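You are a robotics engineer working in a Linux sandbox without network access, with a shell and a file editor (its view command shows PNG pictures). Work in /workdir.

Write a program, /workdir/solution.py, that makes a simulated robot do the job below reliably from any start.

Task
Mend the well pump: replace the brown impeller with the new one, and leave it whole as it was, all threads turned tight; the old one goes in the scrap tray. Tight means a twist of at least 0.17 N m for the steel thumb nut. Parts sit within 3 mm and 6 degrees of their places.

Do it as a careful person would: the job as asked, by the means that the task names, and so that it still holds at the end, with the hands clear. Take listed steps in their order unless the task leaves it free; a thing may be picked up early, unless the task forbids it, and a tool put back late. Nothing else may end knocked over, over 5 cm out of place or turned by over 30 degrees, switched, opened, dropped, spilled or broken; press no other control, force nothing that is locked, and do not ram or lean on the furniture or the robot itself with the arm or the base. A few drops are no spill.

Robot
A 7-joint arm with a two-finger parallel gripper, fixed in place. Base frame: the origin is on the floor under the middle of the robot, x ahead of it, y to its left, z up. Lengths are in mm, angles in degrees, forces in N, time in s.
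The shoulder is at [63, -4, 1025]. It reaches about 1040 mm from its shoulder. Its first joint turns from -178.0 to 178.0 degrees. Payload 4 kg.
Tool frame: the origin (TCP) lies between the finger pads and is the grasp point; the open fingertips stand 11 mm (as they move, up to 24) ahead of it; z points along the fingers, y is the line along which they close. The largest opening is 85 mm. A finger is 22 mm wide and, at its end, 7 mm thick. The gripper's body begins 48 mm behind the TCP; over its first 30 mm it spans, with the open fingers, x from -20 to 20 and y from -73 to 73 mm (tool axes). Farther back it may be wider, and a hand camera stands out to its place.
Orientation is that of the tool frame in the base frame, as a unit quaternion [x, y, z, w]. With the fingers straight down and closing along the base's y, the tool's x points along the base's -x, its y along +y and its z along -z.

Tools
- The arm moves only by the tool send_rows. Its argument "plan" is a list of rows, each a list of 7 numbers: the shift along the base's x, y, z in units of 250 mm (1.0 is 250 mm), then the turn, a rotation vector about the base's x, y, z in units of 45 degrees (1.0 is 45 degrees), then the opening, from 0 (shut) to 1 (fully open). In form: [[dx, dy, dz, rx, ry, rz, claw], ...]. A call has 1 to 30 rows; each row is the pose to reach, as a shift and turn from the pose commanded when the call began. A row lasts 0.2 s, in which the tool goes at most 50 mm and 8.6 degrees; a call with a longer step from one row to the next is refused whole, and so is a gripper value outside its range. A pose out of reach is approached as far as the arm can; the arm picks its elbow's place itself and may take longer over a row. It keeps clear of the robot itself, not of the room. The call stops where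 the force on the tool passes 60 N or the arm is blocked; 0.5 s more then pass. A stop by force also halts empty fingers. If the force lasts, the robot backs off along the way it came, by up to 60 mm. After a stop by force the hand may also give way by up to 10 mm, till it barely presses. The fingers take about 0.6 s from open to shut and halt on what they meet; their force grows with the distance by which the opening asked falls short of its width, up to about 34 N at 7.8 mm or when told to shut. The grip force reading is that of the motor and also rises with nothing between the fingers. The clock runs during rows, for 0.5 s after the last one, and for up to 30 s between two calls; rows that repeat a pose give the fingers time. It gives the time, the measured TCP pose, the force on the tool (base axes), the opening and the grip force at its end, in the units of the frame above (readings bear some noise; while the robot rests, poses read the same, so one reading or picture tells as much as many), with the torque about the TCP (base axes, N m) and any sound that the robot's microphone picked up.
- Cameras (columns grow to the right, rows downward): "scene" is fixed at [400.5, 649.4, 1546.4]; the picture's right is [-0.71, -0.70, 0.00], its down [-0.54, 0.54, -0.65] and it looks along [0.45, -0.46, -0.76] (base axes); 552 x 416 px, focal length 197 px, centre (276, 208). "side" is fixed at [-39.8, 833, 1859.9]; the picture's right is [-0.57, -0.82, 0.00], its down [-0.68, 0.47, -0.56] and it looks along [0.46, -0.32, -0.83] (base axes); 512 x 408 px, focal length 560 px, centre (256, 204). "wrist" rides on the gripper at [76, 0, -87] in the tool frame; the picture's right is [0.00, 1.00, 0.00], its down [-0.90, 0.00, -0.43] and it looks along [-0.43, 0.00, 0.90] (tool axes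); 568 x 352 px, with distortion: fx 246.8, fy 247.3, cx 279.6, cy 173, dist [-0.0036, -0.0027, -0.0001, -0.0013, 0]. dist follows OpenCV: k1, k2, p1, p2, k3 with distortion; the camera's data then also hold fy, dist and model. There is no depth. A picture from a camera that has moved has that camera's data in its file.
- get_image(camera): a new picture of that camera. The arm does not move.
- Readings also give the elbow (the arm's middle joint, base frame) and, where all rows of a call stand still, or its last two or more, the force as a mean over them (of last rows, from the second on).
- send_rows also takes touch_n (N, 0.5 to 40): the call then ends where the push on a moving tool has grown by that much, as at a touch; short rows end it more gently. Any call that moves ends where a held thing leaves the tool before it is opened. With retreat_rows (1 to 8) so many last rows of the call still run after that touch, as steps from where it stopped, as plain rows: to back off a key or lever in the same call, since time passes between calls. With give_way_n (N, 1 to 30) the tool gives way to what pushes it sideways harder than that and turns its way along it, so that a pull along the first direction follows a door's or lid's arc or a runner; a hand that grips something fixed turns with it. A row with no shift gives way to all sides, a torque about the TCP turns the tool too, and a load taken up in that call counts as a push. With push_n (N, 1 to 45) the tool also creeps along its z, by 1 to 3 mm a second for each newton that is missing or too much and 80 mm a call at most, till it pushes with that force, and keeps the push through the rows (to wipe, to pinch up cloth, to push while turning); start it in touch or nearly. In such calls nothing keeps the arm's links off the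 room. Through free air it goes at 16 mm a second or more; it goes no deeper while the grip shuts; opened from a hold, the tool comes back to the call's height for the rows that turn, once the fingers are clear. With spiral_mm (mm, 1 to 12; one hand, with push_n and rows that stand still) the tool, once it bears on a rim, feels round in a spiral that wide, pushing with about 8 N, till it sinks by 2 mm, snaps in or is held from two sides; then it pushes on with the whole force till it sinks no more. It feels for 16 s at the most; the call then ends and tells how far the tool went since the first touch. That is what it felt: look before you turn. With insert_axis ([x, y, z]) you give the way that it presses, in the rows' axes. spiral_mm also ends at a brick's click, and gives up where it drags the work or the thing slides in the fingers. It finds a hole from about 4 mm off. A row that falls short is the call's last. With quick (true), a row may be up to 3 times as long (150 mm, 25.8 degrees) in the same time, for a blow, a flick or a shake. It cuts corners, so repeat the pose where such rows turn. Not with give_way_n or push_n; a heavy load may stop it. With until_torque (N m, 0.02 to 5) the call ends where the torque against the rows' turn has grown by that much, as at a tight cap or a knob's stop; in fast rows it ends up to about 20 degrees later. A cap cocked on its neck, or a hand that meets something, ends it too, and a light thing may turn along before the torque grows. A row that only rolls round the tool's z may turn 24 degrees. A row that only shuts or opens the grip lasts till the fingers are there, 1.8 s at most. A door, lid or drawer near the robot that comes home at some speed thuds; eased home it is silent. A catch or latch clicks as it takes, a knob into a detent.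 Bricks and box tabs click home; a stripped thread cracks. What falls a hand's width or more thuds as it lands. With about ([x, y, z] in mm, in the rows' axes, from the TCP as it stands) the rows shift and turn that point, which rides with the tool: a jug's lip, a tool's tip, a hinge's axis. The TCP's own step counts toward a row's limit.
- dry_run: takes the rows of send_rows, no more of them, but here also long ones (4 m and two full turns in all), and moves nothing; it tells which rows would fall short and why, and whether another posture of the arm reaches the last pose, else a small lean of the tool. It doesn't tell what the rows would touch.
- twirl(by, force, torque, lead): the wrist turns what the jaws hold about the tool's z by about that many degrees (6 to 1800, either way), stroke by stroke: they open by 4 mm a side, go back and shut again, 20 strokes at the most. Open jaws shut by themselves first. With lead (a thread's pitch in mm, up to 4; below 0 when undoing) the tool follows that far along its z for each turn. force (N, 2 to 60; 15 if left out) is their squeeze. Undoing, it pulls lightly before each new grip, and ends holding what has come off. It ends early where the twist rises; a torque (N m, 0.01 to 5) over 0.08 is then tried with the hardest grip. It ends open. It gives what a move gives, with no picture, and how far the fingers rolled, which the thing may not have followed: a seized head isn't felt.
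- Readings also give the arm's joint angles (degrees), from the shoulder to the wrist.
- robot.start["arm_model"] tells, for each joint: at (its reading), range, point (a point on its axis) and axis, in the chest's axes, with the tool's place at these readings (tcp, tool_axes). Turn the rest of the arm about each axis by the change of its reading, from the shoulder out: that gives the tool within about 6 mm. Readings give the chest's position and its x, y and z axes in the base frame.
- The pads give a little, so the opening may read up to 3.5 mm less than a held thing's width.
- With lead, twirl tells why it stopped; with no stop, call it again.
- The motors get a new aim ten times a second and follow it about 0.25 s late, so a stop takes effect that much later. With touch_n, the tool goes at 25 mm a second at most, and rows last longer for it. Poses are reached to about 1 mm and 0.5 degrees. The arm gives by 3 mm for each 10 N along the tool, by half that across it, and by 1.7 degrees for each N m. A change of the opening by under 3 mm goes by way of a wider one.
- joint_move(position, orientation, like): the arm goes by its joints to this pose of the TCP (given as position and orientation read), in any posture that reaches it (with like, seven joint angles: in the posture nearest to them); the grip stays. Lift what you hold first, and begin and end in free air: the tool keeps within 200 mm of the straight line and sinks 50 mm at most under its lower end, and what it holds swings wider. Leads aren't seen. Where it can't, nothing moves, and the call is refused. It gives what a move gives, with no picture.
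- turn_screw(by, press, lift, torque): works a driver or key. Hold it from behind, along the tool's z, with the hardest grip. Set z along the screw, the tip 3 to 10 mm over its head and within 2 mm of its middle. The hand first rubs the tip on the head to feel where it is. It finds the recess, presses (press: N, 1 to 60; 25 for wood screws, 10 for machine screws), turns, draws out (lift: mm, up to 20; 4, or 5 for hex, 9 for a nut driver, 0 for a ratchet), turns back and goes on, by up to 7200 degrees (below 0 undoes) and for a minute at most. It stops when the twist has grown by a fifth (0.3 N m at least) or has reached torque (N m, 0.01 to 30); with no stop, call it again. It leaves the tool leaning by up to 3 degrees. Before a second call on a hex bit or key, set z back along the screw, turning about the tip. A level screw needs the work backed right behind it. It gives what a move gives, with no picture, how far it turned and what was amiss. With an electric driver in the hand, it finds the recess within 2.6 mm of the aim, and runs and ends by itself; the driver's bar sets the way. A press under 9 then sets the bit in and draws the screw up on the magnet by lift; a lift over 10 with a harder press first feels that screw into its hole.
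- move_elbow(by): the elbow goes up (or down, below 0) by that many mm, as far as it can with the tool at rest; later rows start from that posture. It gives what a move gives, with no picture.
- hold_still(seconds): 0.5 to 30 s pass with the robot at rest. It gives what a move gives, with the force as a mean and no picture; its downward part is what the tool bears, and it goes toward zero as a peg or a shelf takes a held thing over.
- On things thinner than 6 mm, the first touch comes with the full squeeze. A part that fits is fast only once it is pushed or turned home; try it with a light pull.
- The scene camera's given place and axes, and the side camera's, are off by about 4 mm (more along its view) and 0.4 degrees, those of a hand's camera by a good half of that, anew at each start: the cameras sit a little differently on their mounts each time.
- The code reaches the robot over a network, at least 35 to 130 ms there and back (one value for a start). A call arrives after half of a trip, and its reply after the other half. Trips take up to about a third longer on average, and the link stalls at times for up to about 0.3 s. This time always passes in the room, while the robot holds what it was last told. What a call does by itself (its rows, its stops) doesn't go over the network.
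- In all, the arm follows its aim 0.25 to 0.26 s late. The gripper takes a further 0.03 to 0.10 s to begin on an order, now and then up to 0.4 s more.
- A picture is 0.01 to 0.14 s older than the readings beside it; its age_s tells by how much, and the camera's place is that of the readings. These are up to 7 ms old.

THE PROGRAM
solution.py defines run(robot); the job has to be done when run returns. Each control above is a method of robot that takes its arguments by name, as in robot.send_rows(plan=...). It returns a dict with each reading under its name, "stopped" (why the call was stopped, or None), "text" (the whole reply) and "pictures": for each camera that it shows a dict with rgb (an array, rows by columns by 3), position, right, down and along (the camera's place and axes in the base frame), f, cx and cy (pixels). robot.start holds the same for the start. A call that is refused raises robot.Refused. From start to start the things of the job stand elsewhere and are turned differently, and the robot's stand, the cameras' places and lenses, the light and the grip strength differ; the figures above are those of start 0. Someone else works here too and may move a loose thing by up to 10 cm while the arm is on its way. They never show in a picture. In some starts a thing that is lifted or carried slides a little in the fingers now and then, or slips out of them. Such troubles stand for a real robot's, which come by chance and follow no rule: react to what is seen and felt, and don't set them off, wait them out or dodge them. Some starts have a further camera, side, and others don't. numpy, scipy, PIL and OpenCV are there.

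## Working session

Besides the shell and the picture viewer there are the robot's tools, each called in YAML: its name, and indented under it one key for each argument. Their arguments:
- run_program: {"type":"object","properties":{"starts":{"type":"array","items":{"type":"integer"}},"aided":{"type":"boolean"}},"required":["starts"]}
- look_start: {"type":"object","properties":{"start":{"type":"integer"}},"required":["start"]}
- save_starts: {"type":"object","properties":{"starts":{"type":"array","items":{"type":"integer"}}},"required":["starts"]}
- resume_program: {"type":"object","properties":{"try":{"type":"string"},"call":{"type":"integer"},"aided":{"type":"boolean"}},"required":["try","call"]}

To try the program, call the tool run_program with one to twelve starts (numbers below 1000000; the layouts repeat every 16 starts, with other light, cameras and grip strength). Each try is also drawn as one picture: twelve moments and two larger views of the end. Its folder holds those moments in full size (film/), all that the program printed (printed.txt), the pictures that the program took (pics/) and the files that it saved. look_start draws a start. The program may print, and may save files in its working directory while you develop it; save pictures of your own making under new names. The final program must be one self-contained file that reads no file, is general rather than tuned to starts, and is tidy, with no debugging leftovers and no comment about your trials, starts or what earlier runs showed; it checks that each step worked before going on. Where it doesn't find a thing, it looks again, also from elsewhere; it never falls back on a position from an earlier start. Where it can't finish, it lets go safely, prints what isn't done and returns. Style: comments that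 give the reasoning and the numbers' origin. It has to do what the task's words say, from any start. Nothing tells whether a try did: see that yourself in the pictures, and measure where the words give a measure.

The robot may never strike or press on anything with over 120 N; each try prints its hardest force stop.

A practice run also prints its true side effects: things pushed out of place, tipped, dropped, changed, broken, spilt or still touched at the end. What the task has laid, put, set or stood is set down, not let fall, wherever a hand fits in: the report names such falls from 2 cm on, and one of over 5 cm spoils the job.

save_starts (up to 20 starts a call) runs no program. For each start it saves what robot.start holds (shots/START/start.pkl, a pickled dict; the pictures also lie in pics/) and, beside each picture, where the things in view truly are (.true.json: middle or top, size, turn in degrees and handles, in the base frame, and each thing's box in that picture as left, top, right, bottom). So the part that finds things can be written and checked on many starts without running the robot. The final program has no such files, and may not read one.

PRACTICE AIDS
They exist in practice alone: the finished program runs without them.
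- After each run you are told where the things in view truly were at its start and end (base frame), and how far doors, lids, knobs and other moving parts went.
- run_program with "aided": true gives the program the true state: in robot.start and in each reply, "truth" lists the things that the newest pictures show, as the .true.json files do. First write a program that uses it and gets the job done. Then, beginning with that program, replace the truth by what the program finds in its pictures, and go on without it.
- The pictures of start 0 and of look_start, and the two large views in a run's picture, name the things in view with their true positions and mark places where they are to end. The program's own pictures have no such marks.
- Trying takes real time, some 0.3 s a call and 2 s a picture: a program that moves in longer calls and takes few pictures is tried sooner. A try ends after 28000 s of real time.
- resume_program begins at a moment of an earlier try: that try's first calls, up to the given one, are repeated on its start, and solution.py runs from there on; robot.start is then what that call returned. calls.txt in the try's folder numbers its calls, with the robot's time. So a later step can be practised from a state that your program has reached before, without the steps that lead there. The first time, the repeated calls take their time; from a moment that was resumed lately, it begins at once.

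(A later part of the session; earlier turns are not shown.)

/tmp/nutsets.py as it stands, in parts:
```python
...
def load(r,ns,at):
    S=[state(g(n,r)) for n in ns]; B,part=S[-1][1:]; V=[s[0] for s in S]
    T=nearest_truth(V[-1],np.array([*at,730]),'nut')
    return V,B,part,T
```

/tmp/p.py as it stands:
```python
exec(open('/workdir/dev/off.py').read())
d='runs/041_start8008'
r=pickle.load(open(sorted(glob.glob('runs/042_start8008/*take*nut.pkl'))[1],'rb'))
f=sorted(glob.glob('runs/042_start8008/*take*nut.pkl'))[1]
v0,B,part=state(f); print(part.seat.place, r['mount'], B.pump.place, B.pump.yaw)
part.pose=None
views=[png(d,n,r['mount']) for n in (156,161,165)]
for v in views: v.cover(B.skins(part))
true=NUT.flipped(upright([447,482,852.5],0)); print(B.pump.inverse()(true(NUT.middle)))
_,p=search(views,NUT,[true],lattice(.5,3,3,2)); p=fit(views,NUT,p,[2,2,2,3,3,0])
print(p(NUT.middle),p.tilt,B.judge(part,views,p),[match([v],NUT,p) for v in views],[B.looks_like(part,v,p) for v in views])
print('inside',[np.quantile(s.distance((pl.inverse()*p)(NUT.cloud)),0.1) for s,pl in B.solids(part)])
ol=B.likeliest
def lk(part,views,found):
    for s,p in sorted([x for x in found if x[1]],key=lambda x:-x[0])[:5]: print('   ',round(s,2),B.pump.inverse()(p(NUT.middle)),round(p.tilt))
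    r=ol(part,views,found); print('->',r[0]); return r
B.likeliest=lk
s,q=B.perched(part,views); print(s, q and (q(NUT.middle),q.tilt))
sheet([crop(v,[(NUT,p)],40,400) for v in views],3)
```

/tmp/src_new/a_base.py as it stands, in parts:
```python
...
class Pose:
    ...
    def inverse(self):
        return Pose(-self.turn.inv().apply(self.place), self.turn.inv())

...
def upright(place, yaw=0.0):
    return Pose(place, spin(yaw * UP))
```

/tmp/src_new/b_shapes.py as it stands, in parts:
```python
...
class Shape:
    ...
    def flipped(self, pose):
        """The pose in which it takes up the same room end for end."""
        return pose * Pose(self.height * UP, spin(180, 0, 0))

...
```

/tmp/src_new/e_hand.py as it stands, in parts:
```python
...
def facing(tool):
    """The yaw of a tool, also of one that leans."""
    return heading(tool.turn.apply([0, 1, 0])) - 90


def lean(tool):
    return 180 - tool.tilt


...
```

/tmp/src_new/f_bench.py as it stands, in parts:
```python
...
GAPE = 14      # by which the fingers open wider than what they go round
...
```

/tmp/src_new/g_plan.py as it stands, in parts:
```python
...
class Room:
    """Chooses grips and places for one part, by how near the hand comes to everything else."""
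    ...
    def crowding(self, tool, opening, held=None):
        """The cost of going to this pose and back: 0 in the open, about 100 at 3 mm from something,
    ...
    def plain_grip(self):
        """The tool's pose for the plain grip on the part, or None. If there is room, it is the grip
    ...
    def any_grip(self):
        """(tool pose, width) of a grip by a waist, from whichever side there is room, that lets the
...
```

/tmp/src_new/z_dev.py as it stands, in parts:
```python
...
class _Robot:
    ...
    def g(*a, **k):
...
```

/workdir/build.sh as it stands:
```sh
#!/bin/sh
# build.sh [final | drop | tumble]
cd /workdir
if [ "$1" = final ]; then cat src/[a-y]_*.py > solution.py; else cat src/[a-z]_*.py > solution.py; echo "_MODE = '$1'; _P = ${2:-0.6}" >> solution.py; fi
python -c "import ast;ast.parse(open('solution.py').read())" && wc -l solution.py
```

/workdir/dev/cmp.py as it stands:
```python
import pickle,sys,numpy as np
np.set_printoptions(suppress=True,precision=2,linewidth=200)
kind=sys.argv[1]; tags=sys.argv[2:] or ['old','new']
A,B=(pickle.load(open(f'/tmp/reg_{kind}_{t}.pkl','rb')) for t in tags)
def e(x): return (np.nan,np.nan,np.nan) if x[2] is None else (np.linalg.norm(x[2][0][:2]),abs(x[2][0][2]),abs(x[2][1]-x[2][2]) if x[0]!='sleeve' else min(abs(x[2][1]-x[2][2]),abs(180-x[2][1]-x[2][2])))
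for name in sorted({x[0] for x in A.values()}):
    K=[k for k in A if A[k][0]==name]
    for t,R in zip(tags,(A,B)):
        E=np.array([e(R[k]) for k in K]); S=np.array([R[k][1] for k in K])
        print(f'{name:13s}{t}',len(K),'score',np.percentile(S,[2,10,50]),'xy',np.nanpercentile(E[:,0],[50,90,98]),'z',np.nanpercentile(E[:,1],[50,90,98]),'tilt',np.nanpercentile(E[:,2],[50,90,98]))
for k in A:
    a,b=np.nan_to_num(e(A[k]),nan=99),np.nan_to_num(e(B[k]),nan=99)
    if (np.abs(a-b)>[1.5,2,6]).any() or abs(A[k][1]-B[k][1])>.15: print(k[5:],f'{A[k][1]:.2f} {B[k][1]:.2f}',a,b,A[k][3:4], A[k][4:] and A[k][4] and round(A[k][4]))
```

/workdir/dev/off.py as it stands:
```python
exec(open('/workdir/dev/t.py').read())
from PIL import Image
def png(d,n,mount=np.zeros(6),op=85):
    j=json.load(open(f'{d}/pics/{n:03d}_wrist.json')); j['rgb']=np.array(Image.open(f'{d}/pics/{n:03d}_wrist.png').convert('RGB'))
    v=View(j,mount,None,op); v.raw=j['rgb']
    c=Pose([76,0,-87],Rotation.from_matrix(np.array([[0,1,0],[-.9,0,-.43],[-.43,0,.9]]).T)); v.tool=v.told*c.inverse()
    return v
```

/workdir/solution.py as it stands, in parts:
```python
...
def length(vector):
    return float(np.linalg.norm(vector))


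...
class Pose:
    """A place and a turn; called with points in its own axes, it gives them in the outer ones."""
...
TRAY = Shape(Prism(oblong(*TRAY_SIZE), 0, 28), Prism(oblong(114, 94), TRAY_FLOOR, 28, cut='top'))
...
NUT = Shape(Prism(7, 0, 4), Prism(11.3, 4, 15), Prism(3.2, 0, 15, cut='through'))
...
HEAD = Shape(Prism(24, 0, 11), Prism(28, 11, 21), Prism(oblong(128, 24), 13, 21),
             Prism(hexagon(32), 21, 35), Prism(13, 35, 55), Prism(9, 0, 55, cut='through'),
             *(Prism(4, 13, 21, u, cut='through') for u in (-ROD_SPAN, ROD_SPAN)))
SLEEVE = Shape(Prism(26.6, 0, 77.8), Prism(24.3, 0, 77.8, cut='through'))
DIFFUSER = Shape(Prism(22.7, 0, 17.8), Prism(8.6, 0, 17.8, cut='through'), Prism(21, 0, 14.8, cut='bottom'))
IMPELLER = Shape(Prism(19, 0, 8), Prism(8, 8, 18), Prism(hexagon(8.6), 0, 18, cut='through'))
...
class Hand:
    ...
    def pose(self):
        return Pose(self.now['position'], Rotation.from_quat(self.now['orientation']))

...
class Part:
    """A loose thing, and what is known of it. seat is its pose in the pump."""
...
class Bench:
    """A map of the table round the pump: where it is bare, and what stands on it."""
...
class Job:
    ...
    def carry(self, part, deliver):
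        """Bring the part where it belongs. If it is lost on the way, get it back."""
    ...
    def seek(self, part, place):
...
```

```bash
cd /workdir && cat /tmp/old.log /tmp/new.log; python dev/cmp.py seek; python - <<'EOF'
import pickle,numpy as np
A=pickle.load(open('/tmp/reg_seek_new.pkl','rb'))
print('--- misses and wrong finds, new')
for k,x in A.items():
    bad = x[2] is not None and (np.linalg.norm(x[2][0])>4 or (x[0]!='sleeve' and abs(x[2][1]-x[2][2])>15))
    miss = x[1]<0.4 and x[4] is not None and x[4]<(70 if x[3]=='perched' else 40)
    if bad or miss: print(k[5:],x[3],round(x[1],2),x[4] and round(x[4]), x[2] and (np.round(x[2][0]),round(x[2][1]),x[2][2]))
EOF
python /tmp/p.py
```

```text
diffuser     old 17 score [0.   0.   0.33] xy [0.88 3.41 3.93] z [ 0.15 19.09 20.84] tilt [  0.   146.24 163.46]
diffuser     new 17 score [0.   0.   0.33] xy [0.84 4.46 4.71] z [ 0.1  14.11 16.4 ] tilt [  0.   161.27 166.8 ]
head         old 26 score [0.   0.   0.38] xy [  1.1   11.75 119.01] z [ 0.6   6.97 10.92] tilt [ 1.84 35.   62.4 ]
head         new 26 score [0.   0.   0.38] xy [  1.1   11.75 119.01] z [ 0.6   6.97 10.92] tilt [ 1.84 35.   62.4 ]
impeller     old 12 score [0.  0.  0.5] xy [0.44 1.07 1.07] z [1.1 1.1 1.1] tilt [0. 0. 0.]
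impeller     new 12 score [0.  0.  0.5] xy [0.44 1.07 1.07] z [1.1 1.1 1.1] tilt [0. 0. 0.]
new impeller old 19 score [0.   0.   0.37] xy [  0.62 207.32 207.55] z [1. 6. 6.] tilt [ 0. 90. 90.]
new impeller new 19 score [0.   0.   0.37] xy [  0.62 207.32 207.55] z [1. 6. 6.] tilt [ 0. 90. 90.]
nut          old 173 score [0.   0.   0.47] xy [  0.67 270.51 319.32] z [  0.6  122.9  158.99] tilt [ 0.   46.88 90.  ]
nut          new 173 score [0.   0.   0.48] xy [  0.69 262.66 320.69] z [  0.6  128.66 162.24] tilt [ 0.   80.54 91.5 ]
sleeve       old 17 score [0. 0. 0.] xy [0.61 1.02 1.05] z [0.1  0.32 0.54] tilt [0. 0. 0.]
sleeve       new 17 score [0.   0.   0.33] xy [ 0.67 20.3  81.86] z [ 0.1  20.25 83.14] tilt [ 0.    8.59 36.08]
018_start0/021_close_views_nut.pkl 0.00 0.31 [99. 99. 99.] [110.8  158.52 146.8 ] ('perched',) 105
018_start15/042_close_views_nut.pkl 0.30 0.35 [107.18 165.49  38.74] [108.1  160.03  40.71] ('perched',) 107
018_start15/054_close_views_nut.pkl 0.00 0.34 [99. 99. 99.] [52.25 26.72 38.52] ('perched',) 107
018_start7/034_close_views_sleeve.pkl 0.00 0.33 [99. 99. 99.] [97.25 98.87 42.96] ('perched',) 110
019_start9/025_close_views_nut.pkl 0.00 0.33 [99. 99. 99.] [112.51 162.32  59.77] ('perched',) 94
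020_start13/012_close_views_nut.pkl 0.00 0.32 [99. 99. 99.] [104.65 162.23  22.2 ] ('perched',) 102
025_start2005/016_close_views_nut.pkl 0.46 0.51 [4.15 0.5  0.  ] [0.96 0.5  0.  ] ('lying',) 6
025_start2005/067_close_views_nut.pkl 0.00 0.31 [99. 99. 99.] [52.   32.95  9.36] ('perched',) 59
025_start2006/038_close_views_nut.pkl 0.00 0.32 [99. 99. 99.] [147.06 157.14  40.44] ('perched',) 145
025_start2013/051_close_views_nut.pkl 0.00 0.36 [99. 99. 99.] [152.19   3.16  83.51] ('lying',) 133
026_start3001/029_close_views_diffuser.pkl 0.32 0.33 [ 1.56 19.63 10.98] [  4.46  13.91 168.18] ('perched',) 1
026_start3001/053_close_views_nut.pkl 0.34 0.00 [143.39 152.68  43.72] [99. 99. 99.] ('perched',) 137
026_start3003/029_close_views_nut.pkl 0.32 0.32 [100.75 162.37  47.97] [106.68 157.87  38.31] ('perched',) 104
026_start3006/162_close_views_nut.pkl 0.00 0.31 [99. 99. 99.] [331.97 128.7   90.  ] ('lying',) 308
026_start3009/014_close_views_sleeve.pkl 0.50 0.67 [0.47 0.1  0.  ] [0.47 0.1  0.  ] ('perched',) 1
029_start4001/065_close_views_nut.pkl 0.00 0.30 [99. 99. 99.] [101.81 165.85   6.07] ('perched',) 101
029_start4003/064_close_views_nut.pkl 0.49 0.48 [288.16 128.17  80.68] [279.98 129.12  81.3 ] ('lying',) 302
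029_start4003/077_close_views_nut.pkl 0.41 0.40 [324.88   0.5    0.  ] [326.54   0.5    0.  ] ('lying',) 314
029_start4003/086_close_views_nut.pkl 0.46 0.46 [285.24 129.59  81.66] [282.63 129.79  81.77] ('lying',) 309
029_start4007/063_close_views_nut.pkl 0.00 0.31 [99. 99. 99.] [52.27 33.14  1.78] ('perched',) 109
029_start4014/047_close_views_nut.pkl 0.00 0.35 [99. 99. 99.] [145.08 166.15   3.26] ('perched',) 146
029_start4015/066_close_views_nut.pkl 0.00 0.38 [99. 99. 99.] [29.46  3.5  90.  ] ('perched',) 110
030_start4004/026_close_views_nut.pkl 0.00 0.31 [99. 99. 99.] [52.11 33.08  1.35] ('perched',) 102
030_start4004/098_close_views_diffuser.pkl 0.33 0.31 [ 0.86 21.17  6.74] [  4.77  16.97 154.84] ('perched',) 1
030_start4013/051_close_views_diffuser.pkl 0.31 0.00 [  4.02  14.18 164.07] [99. 99. 99.] ('perched',) 2
--- misses and wrong finds, new
018_start0/012_close_views_nut.pkl lying 0.39 1 (array([-0., -0., -1.]), 90, 90)
018_start0/021_close_views_nut.pkl perched 0.31 105 (array([108.,  23., 159.]), 147, 0)
018_start1/009_close_views_nut.pkl perched 0.3 52 (array([ 77., -52.,   3.]), 90, 0)
018_start15/042_close_views_nut.pkl perched 0.35 107 (array([-48., -97., 160.]), 41, 0)
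018_start15/054_close_views_nut.pkl perched 0.34 107 (array([ 37., -37.,  27.]), 39, 0)
018_start7/034_close_views_sleeve.pkl perched 0.33 110 (array([-87.,  43.,  99.]), 43, 0)
018_start7/046_close_views_diffuser.pkl perched 0.33 1 (array([-3.,  1., 14.]), 161, 0)
019_start3/029_close_views_nut.pkl lying 0.47 233 (array([-149., -171.,    0.]), 78, 90)
019_start3/033_close_views_nut.pkl lying 0.39 257 (array([-145., -181.,   -1.]), 90, 90)
019_start3/039_close_views_nut.pkl lying 0.35 218 (array([-128., -184.,   -1.]), 90, 90)
019_start9/025_close_views_nut.pkl perched 0.33 94 (array([ 37., 106., 162.]), 30, 90)
020_start0/033_close_views_nut.pkl lying 0.33 97 (array([-108.,  -28.,   -2.]), 85, 90)
020_start13/012_close_views_nut.pkl perched 0.32 102 (array([-37.,  98., 162.]), 22, 0)
020_start14/030_close_views_head.pkl lying 0.38 17 (array([-12.,  14., -11.]), 124, 58)
020_start3/031_close_views_nut.pkl lying 0.47 183 (array([-135., -118.,    1.]), 80, 0)
025_start2005/067_close_views_nut.pkl perched 0.31 59 (array([ 37., -37.,  33.]), 9, 0)
025_start2005/081_close_views_nut.pkl lying 0.39 3 (array([-0.,  1., -0.]), 90, 90)
025_start2005/084_close_views_nut.pkl lying 0.85 96 (array([ -58.,   81., -123.]), 102, 0)
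025_start2006/038_close_views_nut.pkl perched 0.32 145 (array([147.,  -6., 157.]), 40, 0)
025_start2013/051_close_views_nut.pkl lying 0.36 133 (array([  8., 152.,   3.]), 84, 0)
026_start3001/029_close_views_diffuser.pkl perched 0.33 1 (array([-2., -4., 14.]), 168, 0)
026_start3001/066_close_views_nut.pkl perched 0.31 100 (array([ 97.,  41., 160.]), 48, 0)
026_start3001/075_close_views_nut.pkl perched 0.31 99 (array([ 98.,  40., 160.]), 47, 0)
026_start3003/029_close_views_nut.pkl perched 0.32 104 (array([ 94.,  50., 158.]), 38, 0)
026_start3003/046_close_views_impeller.pkl perched 0.0 1 None
026_start3004/023_close_views_newimpeller.pkl perched 0.0 0 None
026_start3006/010_close_views_nut.pkl lying 0.42 78 (array([74.,  8.,  0.]), 0, 0)
026_start3006/105_close_views_head.pkl lying 0.38 4 (array([ 0.,  0., -2.]), 63, 61)
026_start3006/122_close_views_head.pkl lying 0.33 129 (array([ 71., 141., -10.]), 114, 61)
026_start3006/155_close_views_nut.pkl lying 0.34 275 (array([ -25., -269., -130.]), 99, 0)
026_start3006/159_close_views_nut.pkl lying 0.31 216 (array([ 176., -134.,   -1.]), 71, 90)
026_start3006/162_close_views_nut.pkl lying 0.31 308 (array([  36., -330., -129.]), 90, 0)
026_start3009/041_close_views_newimpeller.pkl perched 0.0 63 None
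029_start4001/009_close_views_nut.pkl perched 0.0 54 None
029_start4001/065_close_views_nut.pkl perched 0.3 101 (array([ 95.,  37., 166.]), 6, 0)
029_start4003/022_close_views_nut.pkl lying 0.49 297 (array([-289., -134.,   -3.]), 80, 90)
029_start4003/028_close_views_nut.pkl lying 0.47 307 (array([ -21., -282., -129.]), 82, 0)
029_start4003/038_close_views_nut.pkl lying 0.48 294 (array([-291., -132.,   -3.]), 79, 90)
029_start4003/041_close_views_nut.pkl lying 0.41 313 (array([-297., -134.,   -0.]), 90, 90)
029_start4003/050_close_views_nut.pkl lying 0.48 306 (array([ -24., -282., -123.]), 81, 0)
029_start4003/057_close_views_nut.pkl lying 0.35 312 (array([ -10., -298., -128.]), 90, 0)
029_start4003/064_close_views_nut.pkl lying 0.48 302 (array([ -24., -279., -129.]), 81, 0)
029_start4003/067_close_views_nut.pkl lying 0.41 314 (array([ -11., -297., -128.]), 90, 0)
029_start4003/074_close_views_nut.pkl lying 0.46 298 (array([-290., -133.,   -3.]), 79, 90)
029_start4003/077_close_views_nut.pkl lying 0.4 314 (array([-298., -133.,   -0.]), 90, 90)
029_start4003/086_close_views_nut.pkl lying 0.46 309 (array([ -21., -282., -130.]), 82, 0)
029_start4003/099_close_views_nut.pkl lying 0.5 305 (array([ -24., -280., -125.]), 81, 0)
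029_start4003/108_close_views_nut.pkl lying 0.46 305 (array([ -22., -282., -128.]), 82, 0)
029_start4007/053_close_views_nut.pkl perched 0.0 52 None
029_start4007/063_close_views_nut.pkl perched 0.31 109 (array([-38., -36.,  33.]), 2, 0)
029_start4011/009_close_views_nut.pkl perched 0.33 97 (array([ 37., -33.,  24.]), 41, 0)
029_start4013/035_close_views_newimpeller.pkl perched 0.0 0 None
029_start4013/071_close_views_newimpeller.pkl lying 0.35 200 (array([ 18., 206.,   6.]), 90, 0)
029_start4013/103_close_views_newimpeller.pkl lying 0.36 199 (array([ 18., 206.,   6.]), 90, 0)
029_start4013/113_close_views_newimpeller.pkl lying 0.37 200 (array([ 19., 207.,   6.]), 90, 0)
029_start4013/145_close_views_newimpeller.pkl lying 0.37 199 (array([ 20., 207.,   6.]), 90, 0)
029_start4014/047_close_views_nut.pkl perched 0.35 146 (array([-84., 119., 166.]), 3, 0)
029_start4015/066_close_views_nut.pkl perched 0.38 110 (array([  2., -29.,   4.]), 90, 0)
030_start4002/018_close_views_nut.pkl perched 0.0 51 None
030_start4004/026_close_views_nut.pkl perched 0.31 102 (array([ 37., -37.,  33.]), 1, 0)
030_start4004/098_close_views_diffuser.pkl perched 0.31 1 (array([-1., -5., 17.]), 155, 0)
030_start4013/035_close_views_newimpeller.pkl perched 0.0 1 None
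030_start4013/051_close_views_diffuser.pkl perched 0.0 2 None
[440.1  499.64 852.1 ] [-2.25 -2.51  3.3   0.1   0.11  0.08] [476.97 462.96 720.1 ] 135.14633261499242
[ 34.67   7.64 139.9 ]
[446.97 481.29 859.9 ] 178.17144408375856 (np.float64(0.5953152310888489), <__main__.Pose object at 0x7f2972b38650>) [np.float64(0.5434838082430072), np.float64(0.607493192522383), np.float64(0.6349686925011565)] [True, True, True]
inside [np.float64(9.380661855108436), np.float64(104.33077444473881), np.float64(159.43633515986502), np.float64(0.23382367361829814), np.float64(10.609678377287302), np.float64(22.433823673618296), np.float64(24.119571257962505), np.float64(40.4338236736183), np.float64(39.233823673618296), np.float64(58.4338236736183), np.float64(57.233823673618296), np.float64(114.2338236736183)]
    0.58 [ 34.3    7.94 139.5 ] 180
    0.55 [ 34.18   8.19 139.82] 178
    0.35 [ 34.44   7.89 139.5 ] 0
    0.32 [ 34.24   7.19 139.78] 5
    0.29 [ 32.07   6.56 142.93] 42
-> 0.5805544240740598
    0.58 [ 34.3    7.94 139.5 ] 180
    0.32 [ 38.9   11.   143.98] 21
    0.28 [ -0.31  -0.01 172.37] 0
    0.24 [ 40.25   8.78 143.72] 158
    0.19 [-55.98   3.75 138.86] 44
-> 0.5805544240740598
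0.5805544240740598 (array([447.05, 481.53, 859.6 ]), 180.0)
```

save_starts:
  starts: [8008]

```text
shots/8008: start.pkl, pics/000_scene.true.json, pics/000_wrist.true.json, pics/000_side.true.json
```

```bash
cd /workdir && cat > dev/resume.py <<'EOF'
# resume.py START PKL INDEX_OF_LOST_THING : a solution that takes up the state in PKL
import sys,pickle,base64,subprocess
start=pickle.load(open(f'/workdir/shots/{sys.argv[1]}/start.pkl','rb')); r=pickle.load(open(sys.argv[2],'rb'))
import numpy as np
def plain(x):
    if isinstance(x,np.ndarray): return x.tolist()
    if isinstance(x,(list,tuple)): return [plain(i) for i in x]
    if isinstance(x,dict): return {k:plain(v) for k,v in x.items()}
    return x.item() if isinstance(x,np.generic) else x
S=plain(dict(model=start['arm_model'],chest=start['chest position'],**{k:r[k] for k in ('mount','pump','top','things')}))
subprocess.run('./build.sh',cwd='/workdir')
open('/workdir/solution.py','a').write(f'''
_S={S!r}
def _resumed(self):
    unq=lambda x: None if x is None else Pose(x[0],Rotation.from_quat(x[1]))
    SH={{'nut':NUT,'head':HEAD,'sleeve':SLEEVE,'diffuser':DIFFUSER,'impeller':IMPELLER,'new impeller':IMPELLER,'scrap tray':TRAY}}
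    hand=self.hand; hand.mount=np.array(_S['mount']); hand.asked=0
    self.bench=B=Bench(unq(_S['pump']),hand); B.top=np.unpackbits(np.array(_S['top'],np.uint8))[:B.top.size].reshape(B.top.shape)>0
    T=[]
    for n,c,p,s,h,l in _S['things']:
        t=Part(n,SH[n],unq(s),c); t.pose=unq(p); t.held=unq(h); T.append(t)
        if t.pose and t.seat and length(t.pose.place-t.seat.place)<1e-6: t.pose=t.seat
    B.things=T; B.tray=T[0]; self.nuts=T[1:3]; self.head,self.sleeve=T[3:5]; self.stages=[tuple(T[k:k+2]) for k in (5,7,9)]; self.new=T[11]
    self.seek(T[{sys.argv[3]}],hand.pose.place)
    self.carry(T[{sys.argv[3]}],self.park)
Job.survey=_resumed
_run3=run
def run(robot):
    robot.start['arm_model']=_S['model']; robot.start['chest position']=_S['chest']; _run3(robot)
''')
EOF
python dev/resume.py 8008 $(ls runs/042_start8008/*take_nut.pkl | tail -1) 2
```

```text
2108 solution.py
```

resume_program:
  try: "041_start8008"
  call: 120
  aided: true

```text
start 8008: the program ran to its end; ended at 1754 s after 757 calls; force stops 0; side effects: none; picture: runs/044_start8008/film.png
truly, at the start (base frame, mm): impeller middle [399.0, 433.0, 729.0], turned 165.0 degrees; steel sleeve middle [477.0, 463.0, 803.0], turned -45.0 degrees; brass pump head middle [477.0, 463.0, 859.0], turned -45.0 degrees; steel thumb nut middle [441.0, 500.0, 860.0], turned -45.0 degrees; steel thumb nut middle [514.0, 426.0, 860.0], turned -45.0 degrees; scrap tray top [319.0, 555.0, 724.0], turned 56.0 degrees; scrap tray middle [319.0, 555.0, 734.0], turned 56.0 degrees
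truly, at the end (base frame, mm): impeller middle [477.0, 463.0, 822.0], turned 135.0 degrees; steel sleeve middle [477.0, 463.0, 803.0], turned -45.0 degrees; brass pump head middle [477.0, 464.0, 859.0], turned -45.0 degrees; steel thumb nut middle [441.0, 500.0, 860.0], turned -109.0 degrees; steel thumb nut middle [514.0, 426.0, 860.0], turned 76.0 degrees; brown impeller middle [320.0, 553.0, 733.0], turned -10.0 degrees; scrap tray top [319.0, 555.0, 724.0], turned 56.0 degrees; scrap tray middle [319.0, 555.0, 734.0], turned 56.0 degrees; pump leaflet middle [714.0, 670.0, 853.0], turned -57.0 degrees
The nut is neither in the fingers nor in its place; looking for it.
The nut is neither in the fingers nor in its place; looking for it.
The nuts bear a twist of 0.36 and 0.33 N m.
The pump is mended.
```

```bash
cd /workdir; grep -n "==\|!!" runs/044_start8008/log.txt | sed 's/np.float64//g' | cut -c1-200 | head -120
```

```text
8:  == check (nut) -> (0.11, P([557.28 338.97 720.11] yaw 51.4 tilt 0.0))  take_stock
9:  == find (nut) -> (0.00, None)  take_stock
14:  == perched (nut) -> (0.54, P([440.21 499.34 853.31] yaw 135.2 tilt 1.8)) [5s] 
15:  == SEEK nut pump-rel [ 51.86  -0.04 140.71] tilt 2 ('err', array([0.77, 0.43, 0.19]), 'true tilt', 0)
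19:  == check (nut) -> (0.54, P([440.95 498.9  853.31] yaw 135.2 tilt 1.8))  confirm
22:  == check (nut) -> (0.60, P([440.73 499.06 853.31] yaw 135.2 tilt 1.8))  confirm
28:  == grip (nut) -> True  
31:  == pulls_free () -> False  
38:  == pulls_free () -> False  
45:  == pulls_free () -> False  
52:  == pulls_free () -> False  
59:  == pulls_free () -> False  
66:  == pulls_free () -> False  
72:  == pulls_free () -> True  
73:  == parking (nut) -> P([609.29 306.87 747.01] yaw 164.2 tilt 179.9)  
77:  == check (nut) -> (0.07, P([563.48 341.09 720.11] yaw 51.4 tilt 0.0))  take_stock
78:  == find (nut) -> (0.84, P([555.16 314.87 720.1 ] yaw 0.0 tilt 0.0))  take_stock
79:  == in_hand (nut) -> P([ 0.3  0.  26.9] yaw 127.6 tilt 179.9) was P([ 0.3  0.  26.9] yaw 127.6 tilt 179.9)  
80:  == parking (nut) -> P([609.29 306.87 747.01] yaw 164.2 tilt 179.9)  
86:  == set_down (nut) -> True  
90:  == check (nut) -> (0.77, P([554.79 315.01 720.1 ] yaw 0.0 tilt 0.0))  confirm
94:  == check (nut) -> (0.59, P([554.94 315.15 720.1 ] yaw 0.0 tilt 0.0))  confirm
100:  == grip (nut) -> True  
101:  == parking (nut) -> P([561.49 342.87 748.11] yaw 169.4 tilt 179.9)  
123:  == lying (nut) -> (0.60, P([565.4  276.94 735.1 ] yaw 180.0 tilt 180.0))  
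124:  == SEEK nut pump-rel [-193.89   69.5     7.5 ] tilt 180 ('err', array([ 0.6 ,  0.06, -0.6 ]), 'true tilt', 180)
128:  == check (nut) -> (0.60, P([565.37 276.86 735.1 ] yaw 180.0 tilt 180.0))  confirm
129:  == any_grip (nut) -> (P([557.51 278.97 746.19] yaw 165.0 tilt 140.0), 23.50) [3s] 
137:  == check (nut) -> (0.50, P([565.54 276.92 735.1 ] yaw 180.0 tilt 180.0))  confirm
143:  == grip (nut) -> True  
144:  == parking (nut) -> P([510.69 285.14 743.9 ] yaw -44.8 tilt 130.0) [12s] 
166:  == lying (nut) -> (0.62, P([556.79 280.94 735.1 ] yaw 180.0 tilt 180.0))  
167:  == SEEK nut pump-rel [-184.97   72.74    7.5 ] tilt 180 ('err', array([ 0.21,  0.06, -0.6 ]), 'true tilt', 180)
171:  == check (nut) -> (0.60, P([556.77 280.72 735.1 ] yaw 180.0 tilt 180.0))  confirm
172:  == any_grip (nut) -> (P([548.91 282.83 746.19] yaw 165.0 tilt 140.0), 23.50) [2s] 
180:  == check (nut) -> (0.52, P([556.61 280.94 735.1 ] yaw 180.0 tilt 180.0))  confirm
186:  == grip (nut) -> True  
187:  == parking (nut) -> P([511.61 284.22 743.9 ] yaw -44.8 tilt 130.0) [12s] 
193:  == in_hand (nut) -> P([ 1.21  0.   13.76] yaw -19.4 tilt 40.1) was P([ 1.21  0.   13.76] yaw -19.4 tilt 40.1)  
194:  == parking (nut) -> P([408.5  335.77 743.9 ] yaw -63.2 tilt 130.0) [12s] 
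221:  == lying (nut) -> (0.44, P([416.57 326.41 731.4 ] yaw -56.3 tilt 90.0))  
237:  == lying (nut) -> (0.00, None)  
250:  == lying (nut) -> (0.00, None)  
256:  == SEEK nut pump-rel [-60.68 141.57  11.3 ] tilt 90 ('err', array([-0.14,  0.19,  0.6 ]), 'true tilt', 90)
257:  == set_down (nut) -> True [10s] 
262:  == check (nut) -> (0.46, P([417.74 327.24 731.4 ] yaw -45.0 tilt 90.0))  confirm
263:  == any_grip (nut) -> (P([424.76 316.29 745.4 ] yaw -57.3 tilt 180.0), 23.50)  
267:  == check (nut) -> (0.57, P([415.35 326.55 731.4 ] yaw -56.3 tilt 90.0))  confirm
273:  == grip (nut) -> True  
274:  == parking (nut) -> P([532.52 251.84 744.43] yaw -47.6 tilt 130.0) [13s] 
278:  == in_hand (nut) -> P([-13.55  -0.    13.67] yaw -121.1 tilt 89.9) was P([-13.55   0.    13.67] yaw -121.1 tilt 89.9)  
279:  == parking (nut) -> P([410.78 363.84 744.43] yaw 151.7 tilt 130.0) [12s] 
306:  == lying (nut) -> (0.61, P([411.39 362.95 720.1 ] yaw 0.0 tilt 0.0))  
307:  == SEEK nut pump-rel [-24.05 117.15   7.5 ] tilt 0 ('err', array([ 0.61,  0.05, -0.6 ]), 'true tilt', 0)
308:  == set_down (nut) -> True [4s] 
312:  == check (nut) -> (0.72, P([411.49 362.29 720.1 ] yaw 0.0 tilt 0.0))  confirm
316:  == check (nut) -> (0.53, P([411.98 362.06 720.1 ] yaw 0.0 tilt 0.0))  confirm
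322:  == grip (nut) -> True  
323:  == parking (nut) -> P([572.78 355.5  748.31] yaw -70.3 tilt 180.0)  
327:  == in_hand (nut) -> P([ 0.57  0.   28.2 ] yaw -79.9 tilt 180.0) was P([ 0.57  0.   28.2 ] yaw -79.9 tilt 180.0)  
328:  == parking (nut) -> P([572.78 355.5  748.31] yaw -70.3 tilt 180.0)  
334:  == set_down (nut) -> True  
338:  == check (nut) -> (0.72, P([608.76 305.2  720.11] yaw 36.7 tilt 0.0))  confirm
342:  == check (nut) -> (0.61, P([609.13 306.1  720.11] yaw 36.7 tilt 0.0))  confirm
348:  == grip (nut) -> True  
349:  == parking (nut) -> P([596.91 307.17 748.1 ] yaw -75.3 tilt 180.0)  
353:  == in_hand (nut) -> P([ 0.2   0.   27.99] yaw -106.4 tilt 180.0) was P([ 0.2   0.   27.99] yaw -106.4 tilt 180.0)  
354:  == parking (nut) -> P([596.91 307.17 748.1 ] yaw -75.3 tilt 180.0)  
360:  == set_down (nut) -> True  
369:  == grip (head) -> True  
370:  == parking (head) -> P([525.29 307.07 767.31] yaw 18.4 tilt 179.8)  
374:  == in_hand (head) -> P([-0.52 -0.   47.2 ] yaw -89.7 tilt 179.8) was P([-0.52  0.   47.2 ] yaw -89.7 tilt 179.8)  
375:  == parking (head) -> P([525.29 307.07 767.31] yaw 18.4 tilt 179.8)  
381:  == set_down (head) -> True  
391:  == grip (sleeve) -> True  
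392:  == parking (sleeve) -> P([621.06 402.71 801.41] yaw 110.7 tilt 179.9)  
396:  == in_hand (sleeve) -> P([ 0.14 -0.   81.3 ] yaw -29.8 tilt 179.9) was P([ 0.14  0.   81.3 ] yaw -29.8 tilt 179.9)  
397:  == parking (sleeve) -> P([621.01 246.69 801.41] yaw 98.7 tilt 179.9)  
403:  == set_down (sleeve) -> True  
413:  == grip (diffuser) -> True  
414:  == parking (diffuser) -> P([441.2  342.95 746.11] yaw 177.0 tilt 180.0)  
418:  == in_hand (diffuser) -> P([ 0.22  0.   26.  ] yaw -29.9 tilt 180.0) was P([ 0.22  0.   26.  ] yaw -29.9 tilt 180.0)  
419:  == parking (diffuser) -> P([441.2  342.95 746.11] yaw 177.0 tilt 180.0)  
425:  == set_down (diffuser) -> True  
435:  == grip (impeller) -> True  
439:  == in_hand (impeller) -> P([ 0.15 -0.   33.4 ] yaw -23.9 tilt 180.0) was P([ 0.15  0.   33.4 ] yaw -29.9 tilt 180.0)  
445:  == set_down (impeller) -> True  
447:  == check (impeller) -> (0.51, P([319.5  553.13 724.11] yaw 163.6 tilt 0.0))  confirm
448:  == scrap (impeller) -> True [2s] 
452:  == check (new impeller) -> (0.63, P([398.16 432.57 720.1 ] yaw 0.0 tilt 0.0))  confirm
456:  == check (new impeller) -> (0.61, P([398.36 432.29 720.1 ] yaw 0.0 tilt 0.0))  confirm
462:  == grip (new impeller) -> True  
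464:  == in_hand (new impeller) -> P([ 0.15  0.   34.3 ] yaw 163.7 tilt 179.9) was P([ 0.15  0.   34.3 ] yaw 149.7 tilt 179.9)  
470:  == check (new impeller) -> (0.61, P([397.94 432.13 720.1 ] yaw -14.0 tilt 0.1))  confirm
474:  == check (new impeller) -> (0.65, P([398.24 432.24 720.1 ] yaw -14.0 tilt 0.1))  confirm
482:  == grip (new impeller) -> False  
495:  == perched (new impeller) -> (0.00, None) [13s] 
510:  == lying (new impeller) -> (0.63, P([361.82 369.55 720.1 ] yaw 0.0 tilt 0.0))  
511:  == SEEK new impeller pump-rel [ 15.74 147.44   9.  ] tilt 0 ('err', array([ 0.18,  0.45, -0.1 ]), 'true tilt', 0)
515:  == check (new impeller) -> (0.63, P([361.63 369.55 720.1 ] yaw 0.0 tilt 0.0))  confirm
519:  == check (new impeller) -> (0.62, P([361.68 369.66 720.1 ] yaw 0.0 tilt 0.0))  confirm
525:  == grip (new impeller) -> True  
527:  == in_hand (new impeller) -> P([ 0.13  0.   33.7 ] yaw 166.3 tilt 179.7) was P([ 0.13  0.   33.7 ] yaw 150.3 tilt 179.7)  
533:  == check (new impeller) -> (0.66, P([361.65 369.22 720.1 ] yaw -16.0 tilt 0.1))  confirm
537:  == check (new impeller) -> (0.68, P([361.85 369.73 720.1 ] yaw -16.0 tilt 0.1))  confirm
543:  == grip (new impeller) -> True  
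548:  == in_hand (new impeller) -> P([ 0.58  0.   33.5 ] yaw 150.0 tilt 180.0) was P([ 0.58  0.   33.5 ] yaw 150.0 tilt 180.0)  
554:  == lower_onto (new impeller) -> True  
558:  == check (new impeller) -> (0.72, P([476.88 463.05 813.1 ] yaw 135.1 tilt 0.0))  refit
559:  == refit (new impeller) -> True  
563:  == check (diffuser) -> (0.70, P([441.   342.1  720.11] yaw -153.2 tilt 0.0))  confirm
567:  == check (diffuser) -> (0.69, P([441.3  342.57 720.11] yaw -153.2 tilt 0.0))  confirm
573:  == grip (diffuser) -> True  
578:  == in_hand (diffuser) -> P([ 0.79  0.   26.39] yaw -29.9 tilt 179.8) was P([ 0.79  0.   26.39] yaw -29.9 tilt 179.8)  
584:  == lower_onto (diffuser) -> True  
588:  == check (diffuser) -> (0.55, P([477.07 462.87 812.1 ] yaw 135.1 tilt 0.0))  refit
589:  == refit (diffuser) -> True  
593:  == check (sleeve) -> (0.64, P([620.64 247.3  720.11] yaw 128.7 tilt 0.0))  confirm
597:  == check (sleeve) -> (0.56, P([620.68 247.28 720.11] yaw 128.7 tilt 0.0))  confirm
603:  == grip (sleeve) -> True  
```

```bash
cd /workdir && cat >> /tmp/p.py <<'EOF'
part.pose=q; R=Room(B,part); print('plain',R.plain_grip()); g,w=R.any_grip(); print(B.pump.inverse()(g.place),lean(g),facing(g)-B.pump.yaw,w,R.crowding(g,w+GAPE))
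for u,v in ((35,7.6),(35,0),(-36,-5),(40,11)):
  for flip in (0,1):
    p=B.pump*upright([u,v,132],0); part.pose=NUT.flipped(p) if flip else p
    R=Room(B,part); g=R.plain_grip(); a=g or R.any_grip(); print(u,v,flip,bool(g),bool(a))
EOF
python /tmp/p.py | tail -10; grep -n "RESTS = " -A3 src/f_bench.py; awk 'length>120' src/[a-h]_*.py; ./build.sh final
```

```text
plain None
[ 45.12   7.91 155.84] 40.0 -180.1463326149924 23.5 130.51679560219756
35 7.6 0 True True
35 7.6 1 False True
35 0 0 True True
35 0 1 False True
-36 -5 0 True True
-36 -5 1 False True
40 11 0 True True
40 11 1 False True
20:    RESTS = {NUT: [(0, 0), (42, 0), (90, 0), (180, 0)], SLEEVE: [(0, 0), (90, 0)],
21-             DIFFUSER: [(0, 0), (90, 0), (180, 0)], IMPELLER: [(0, 0), (90, 0), (138, 0), (180, 0)],
22-             HEAD: [(0, 0), (70, 90), (90, 90), (114, 90), (147, 0), (180, 0)]}
23-
1954 solution.py
```

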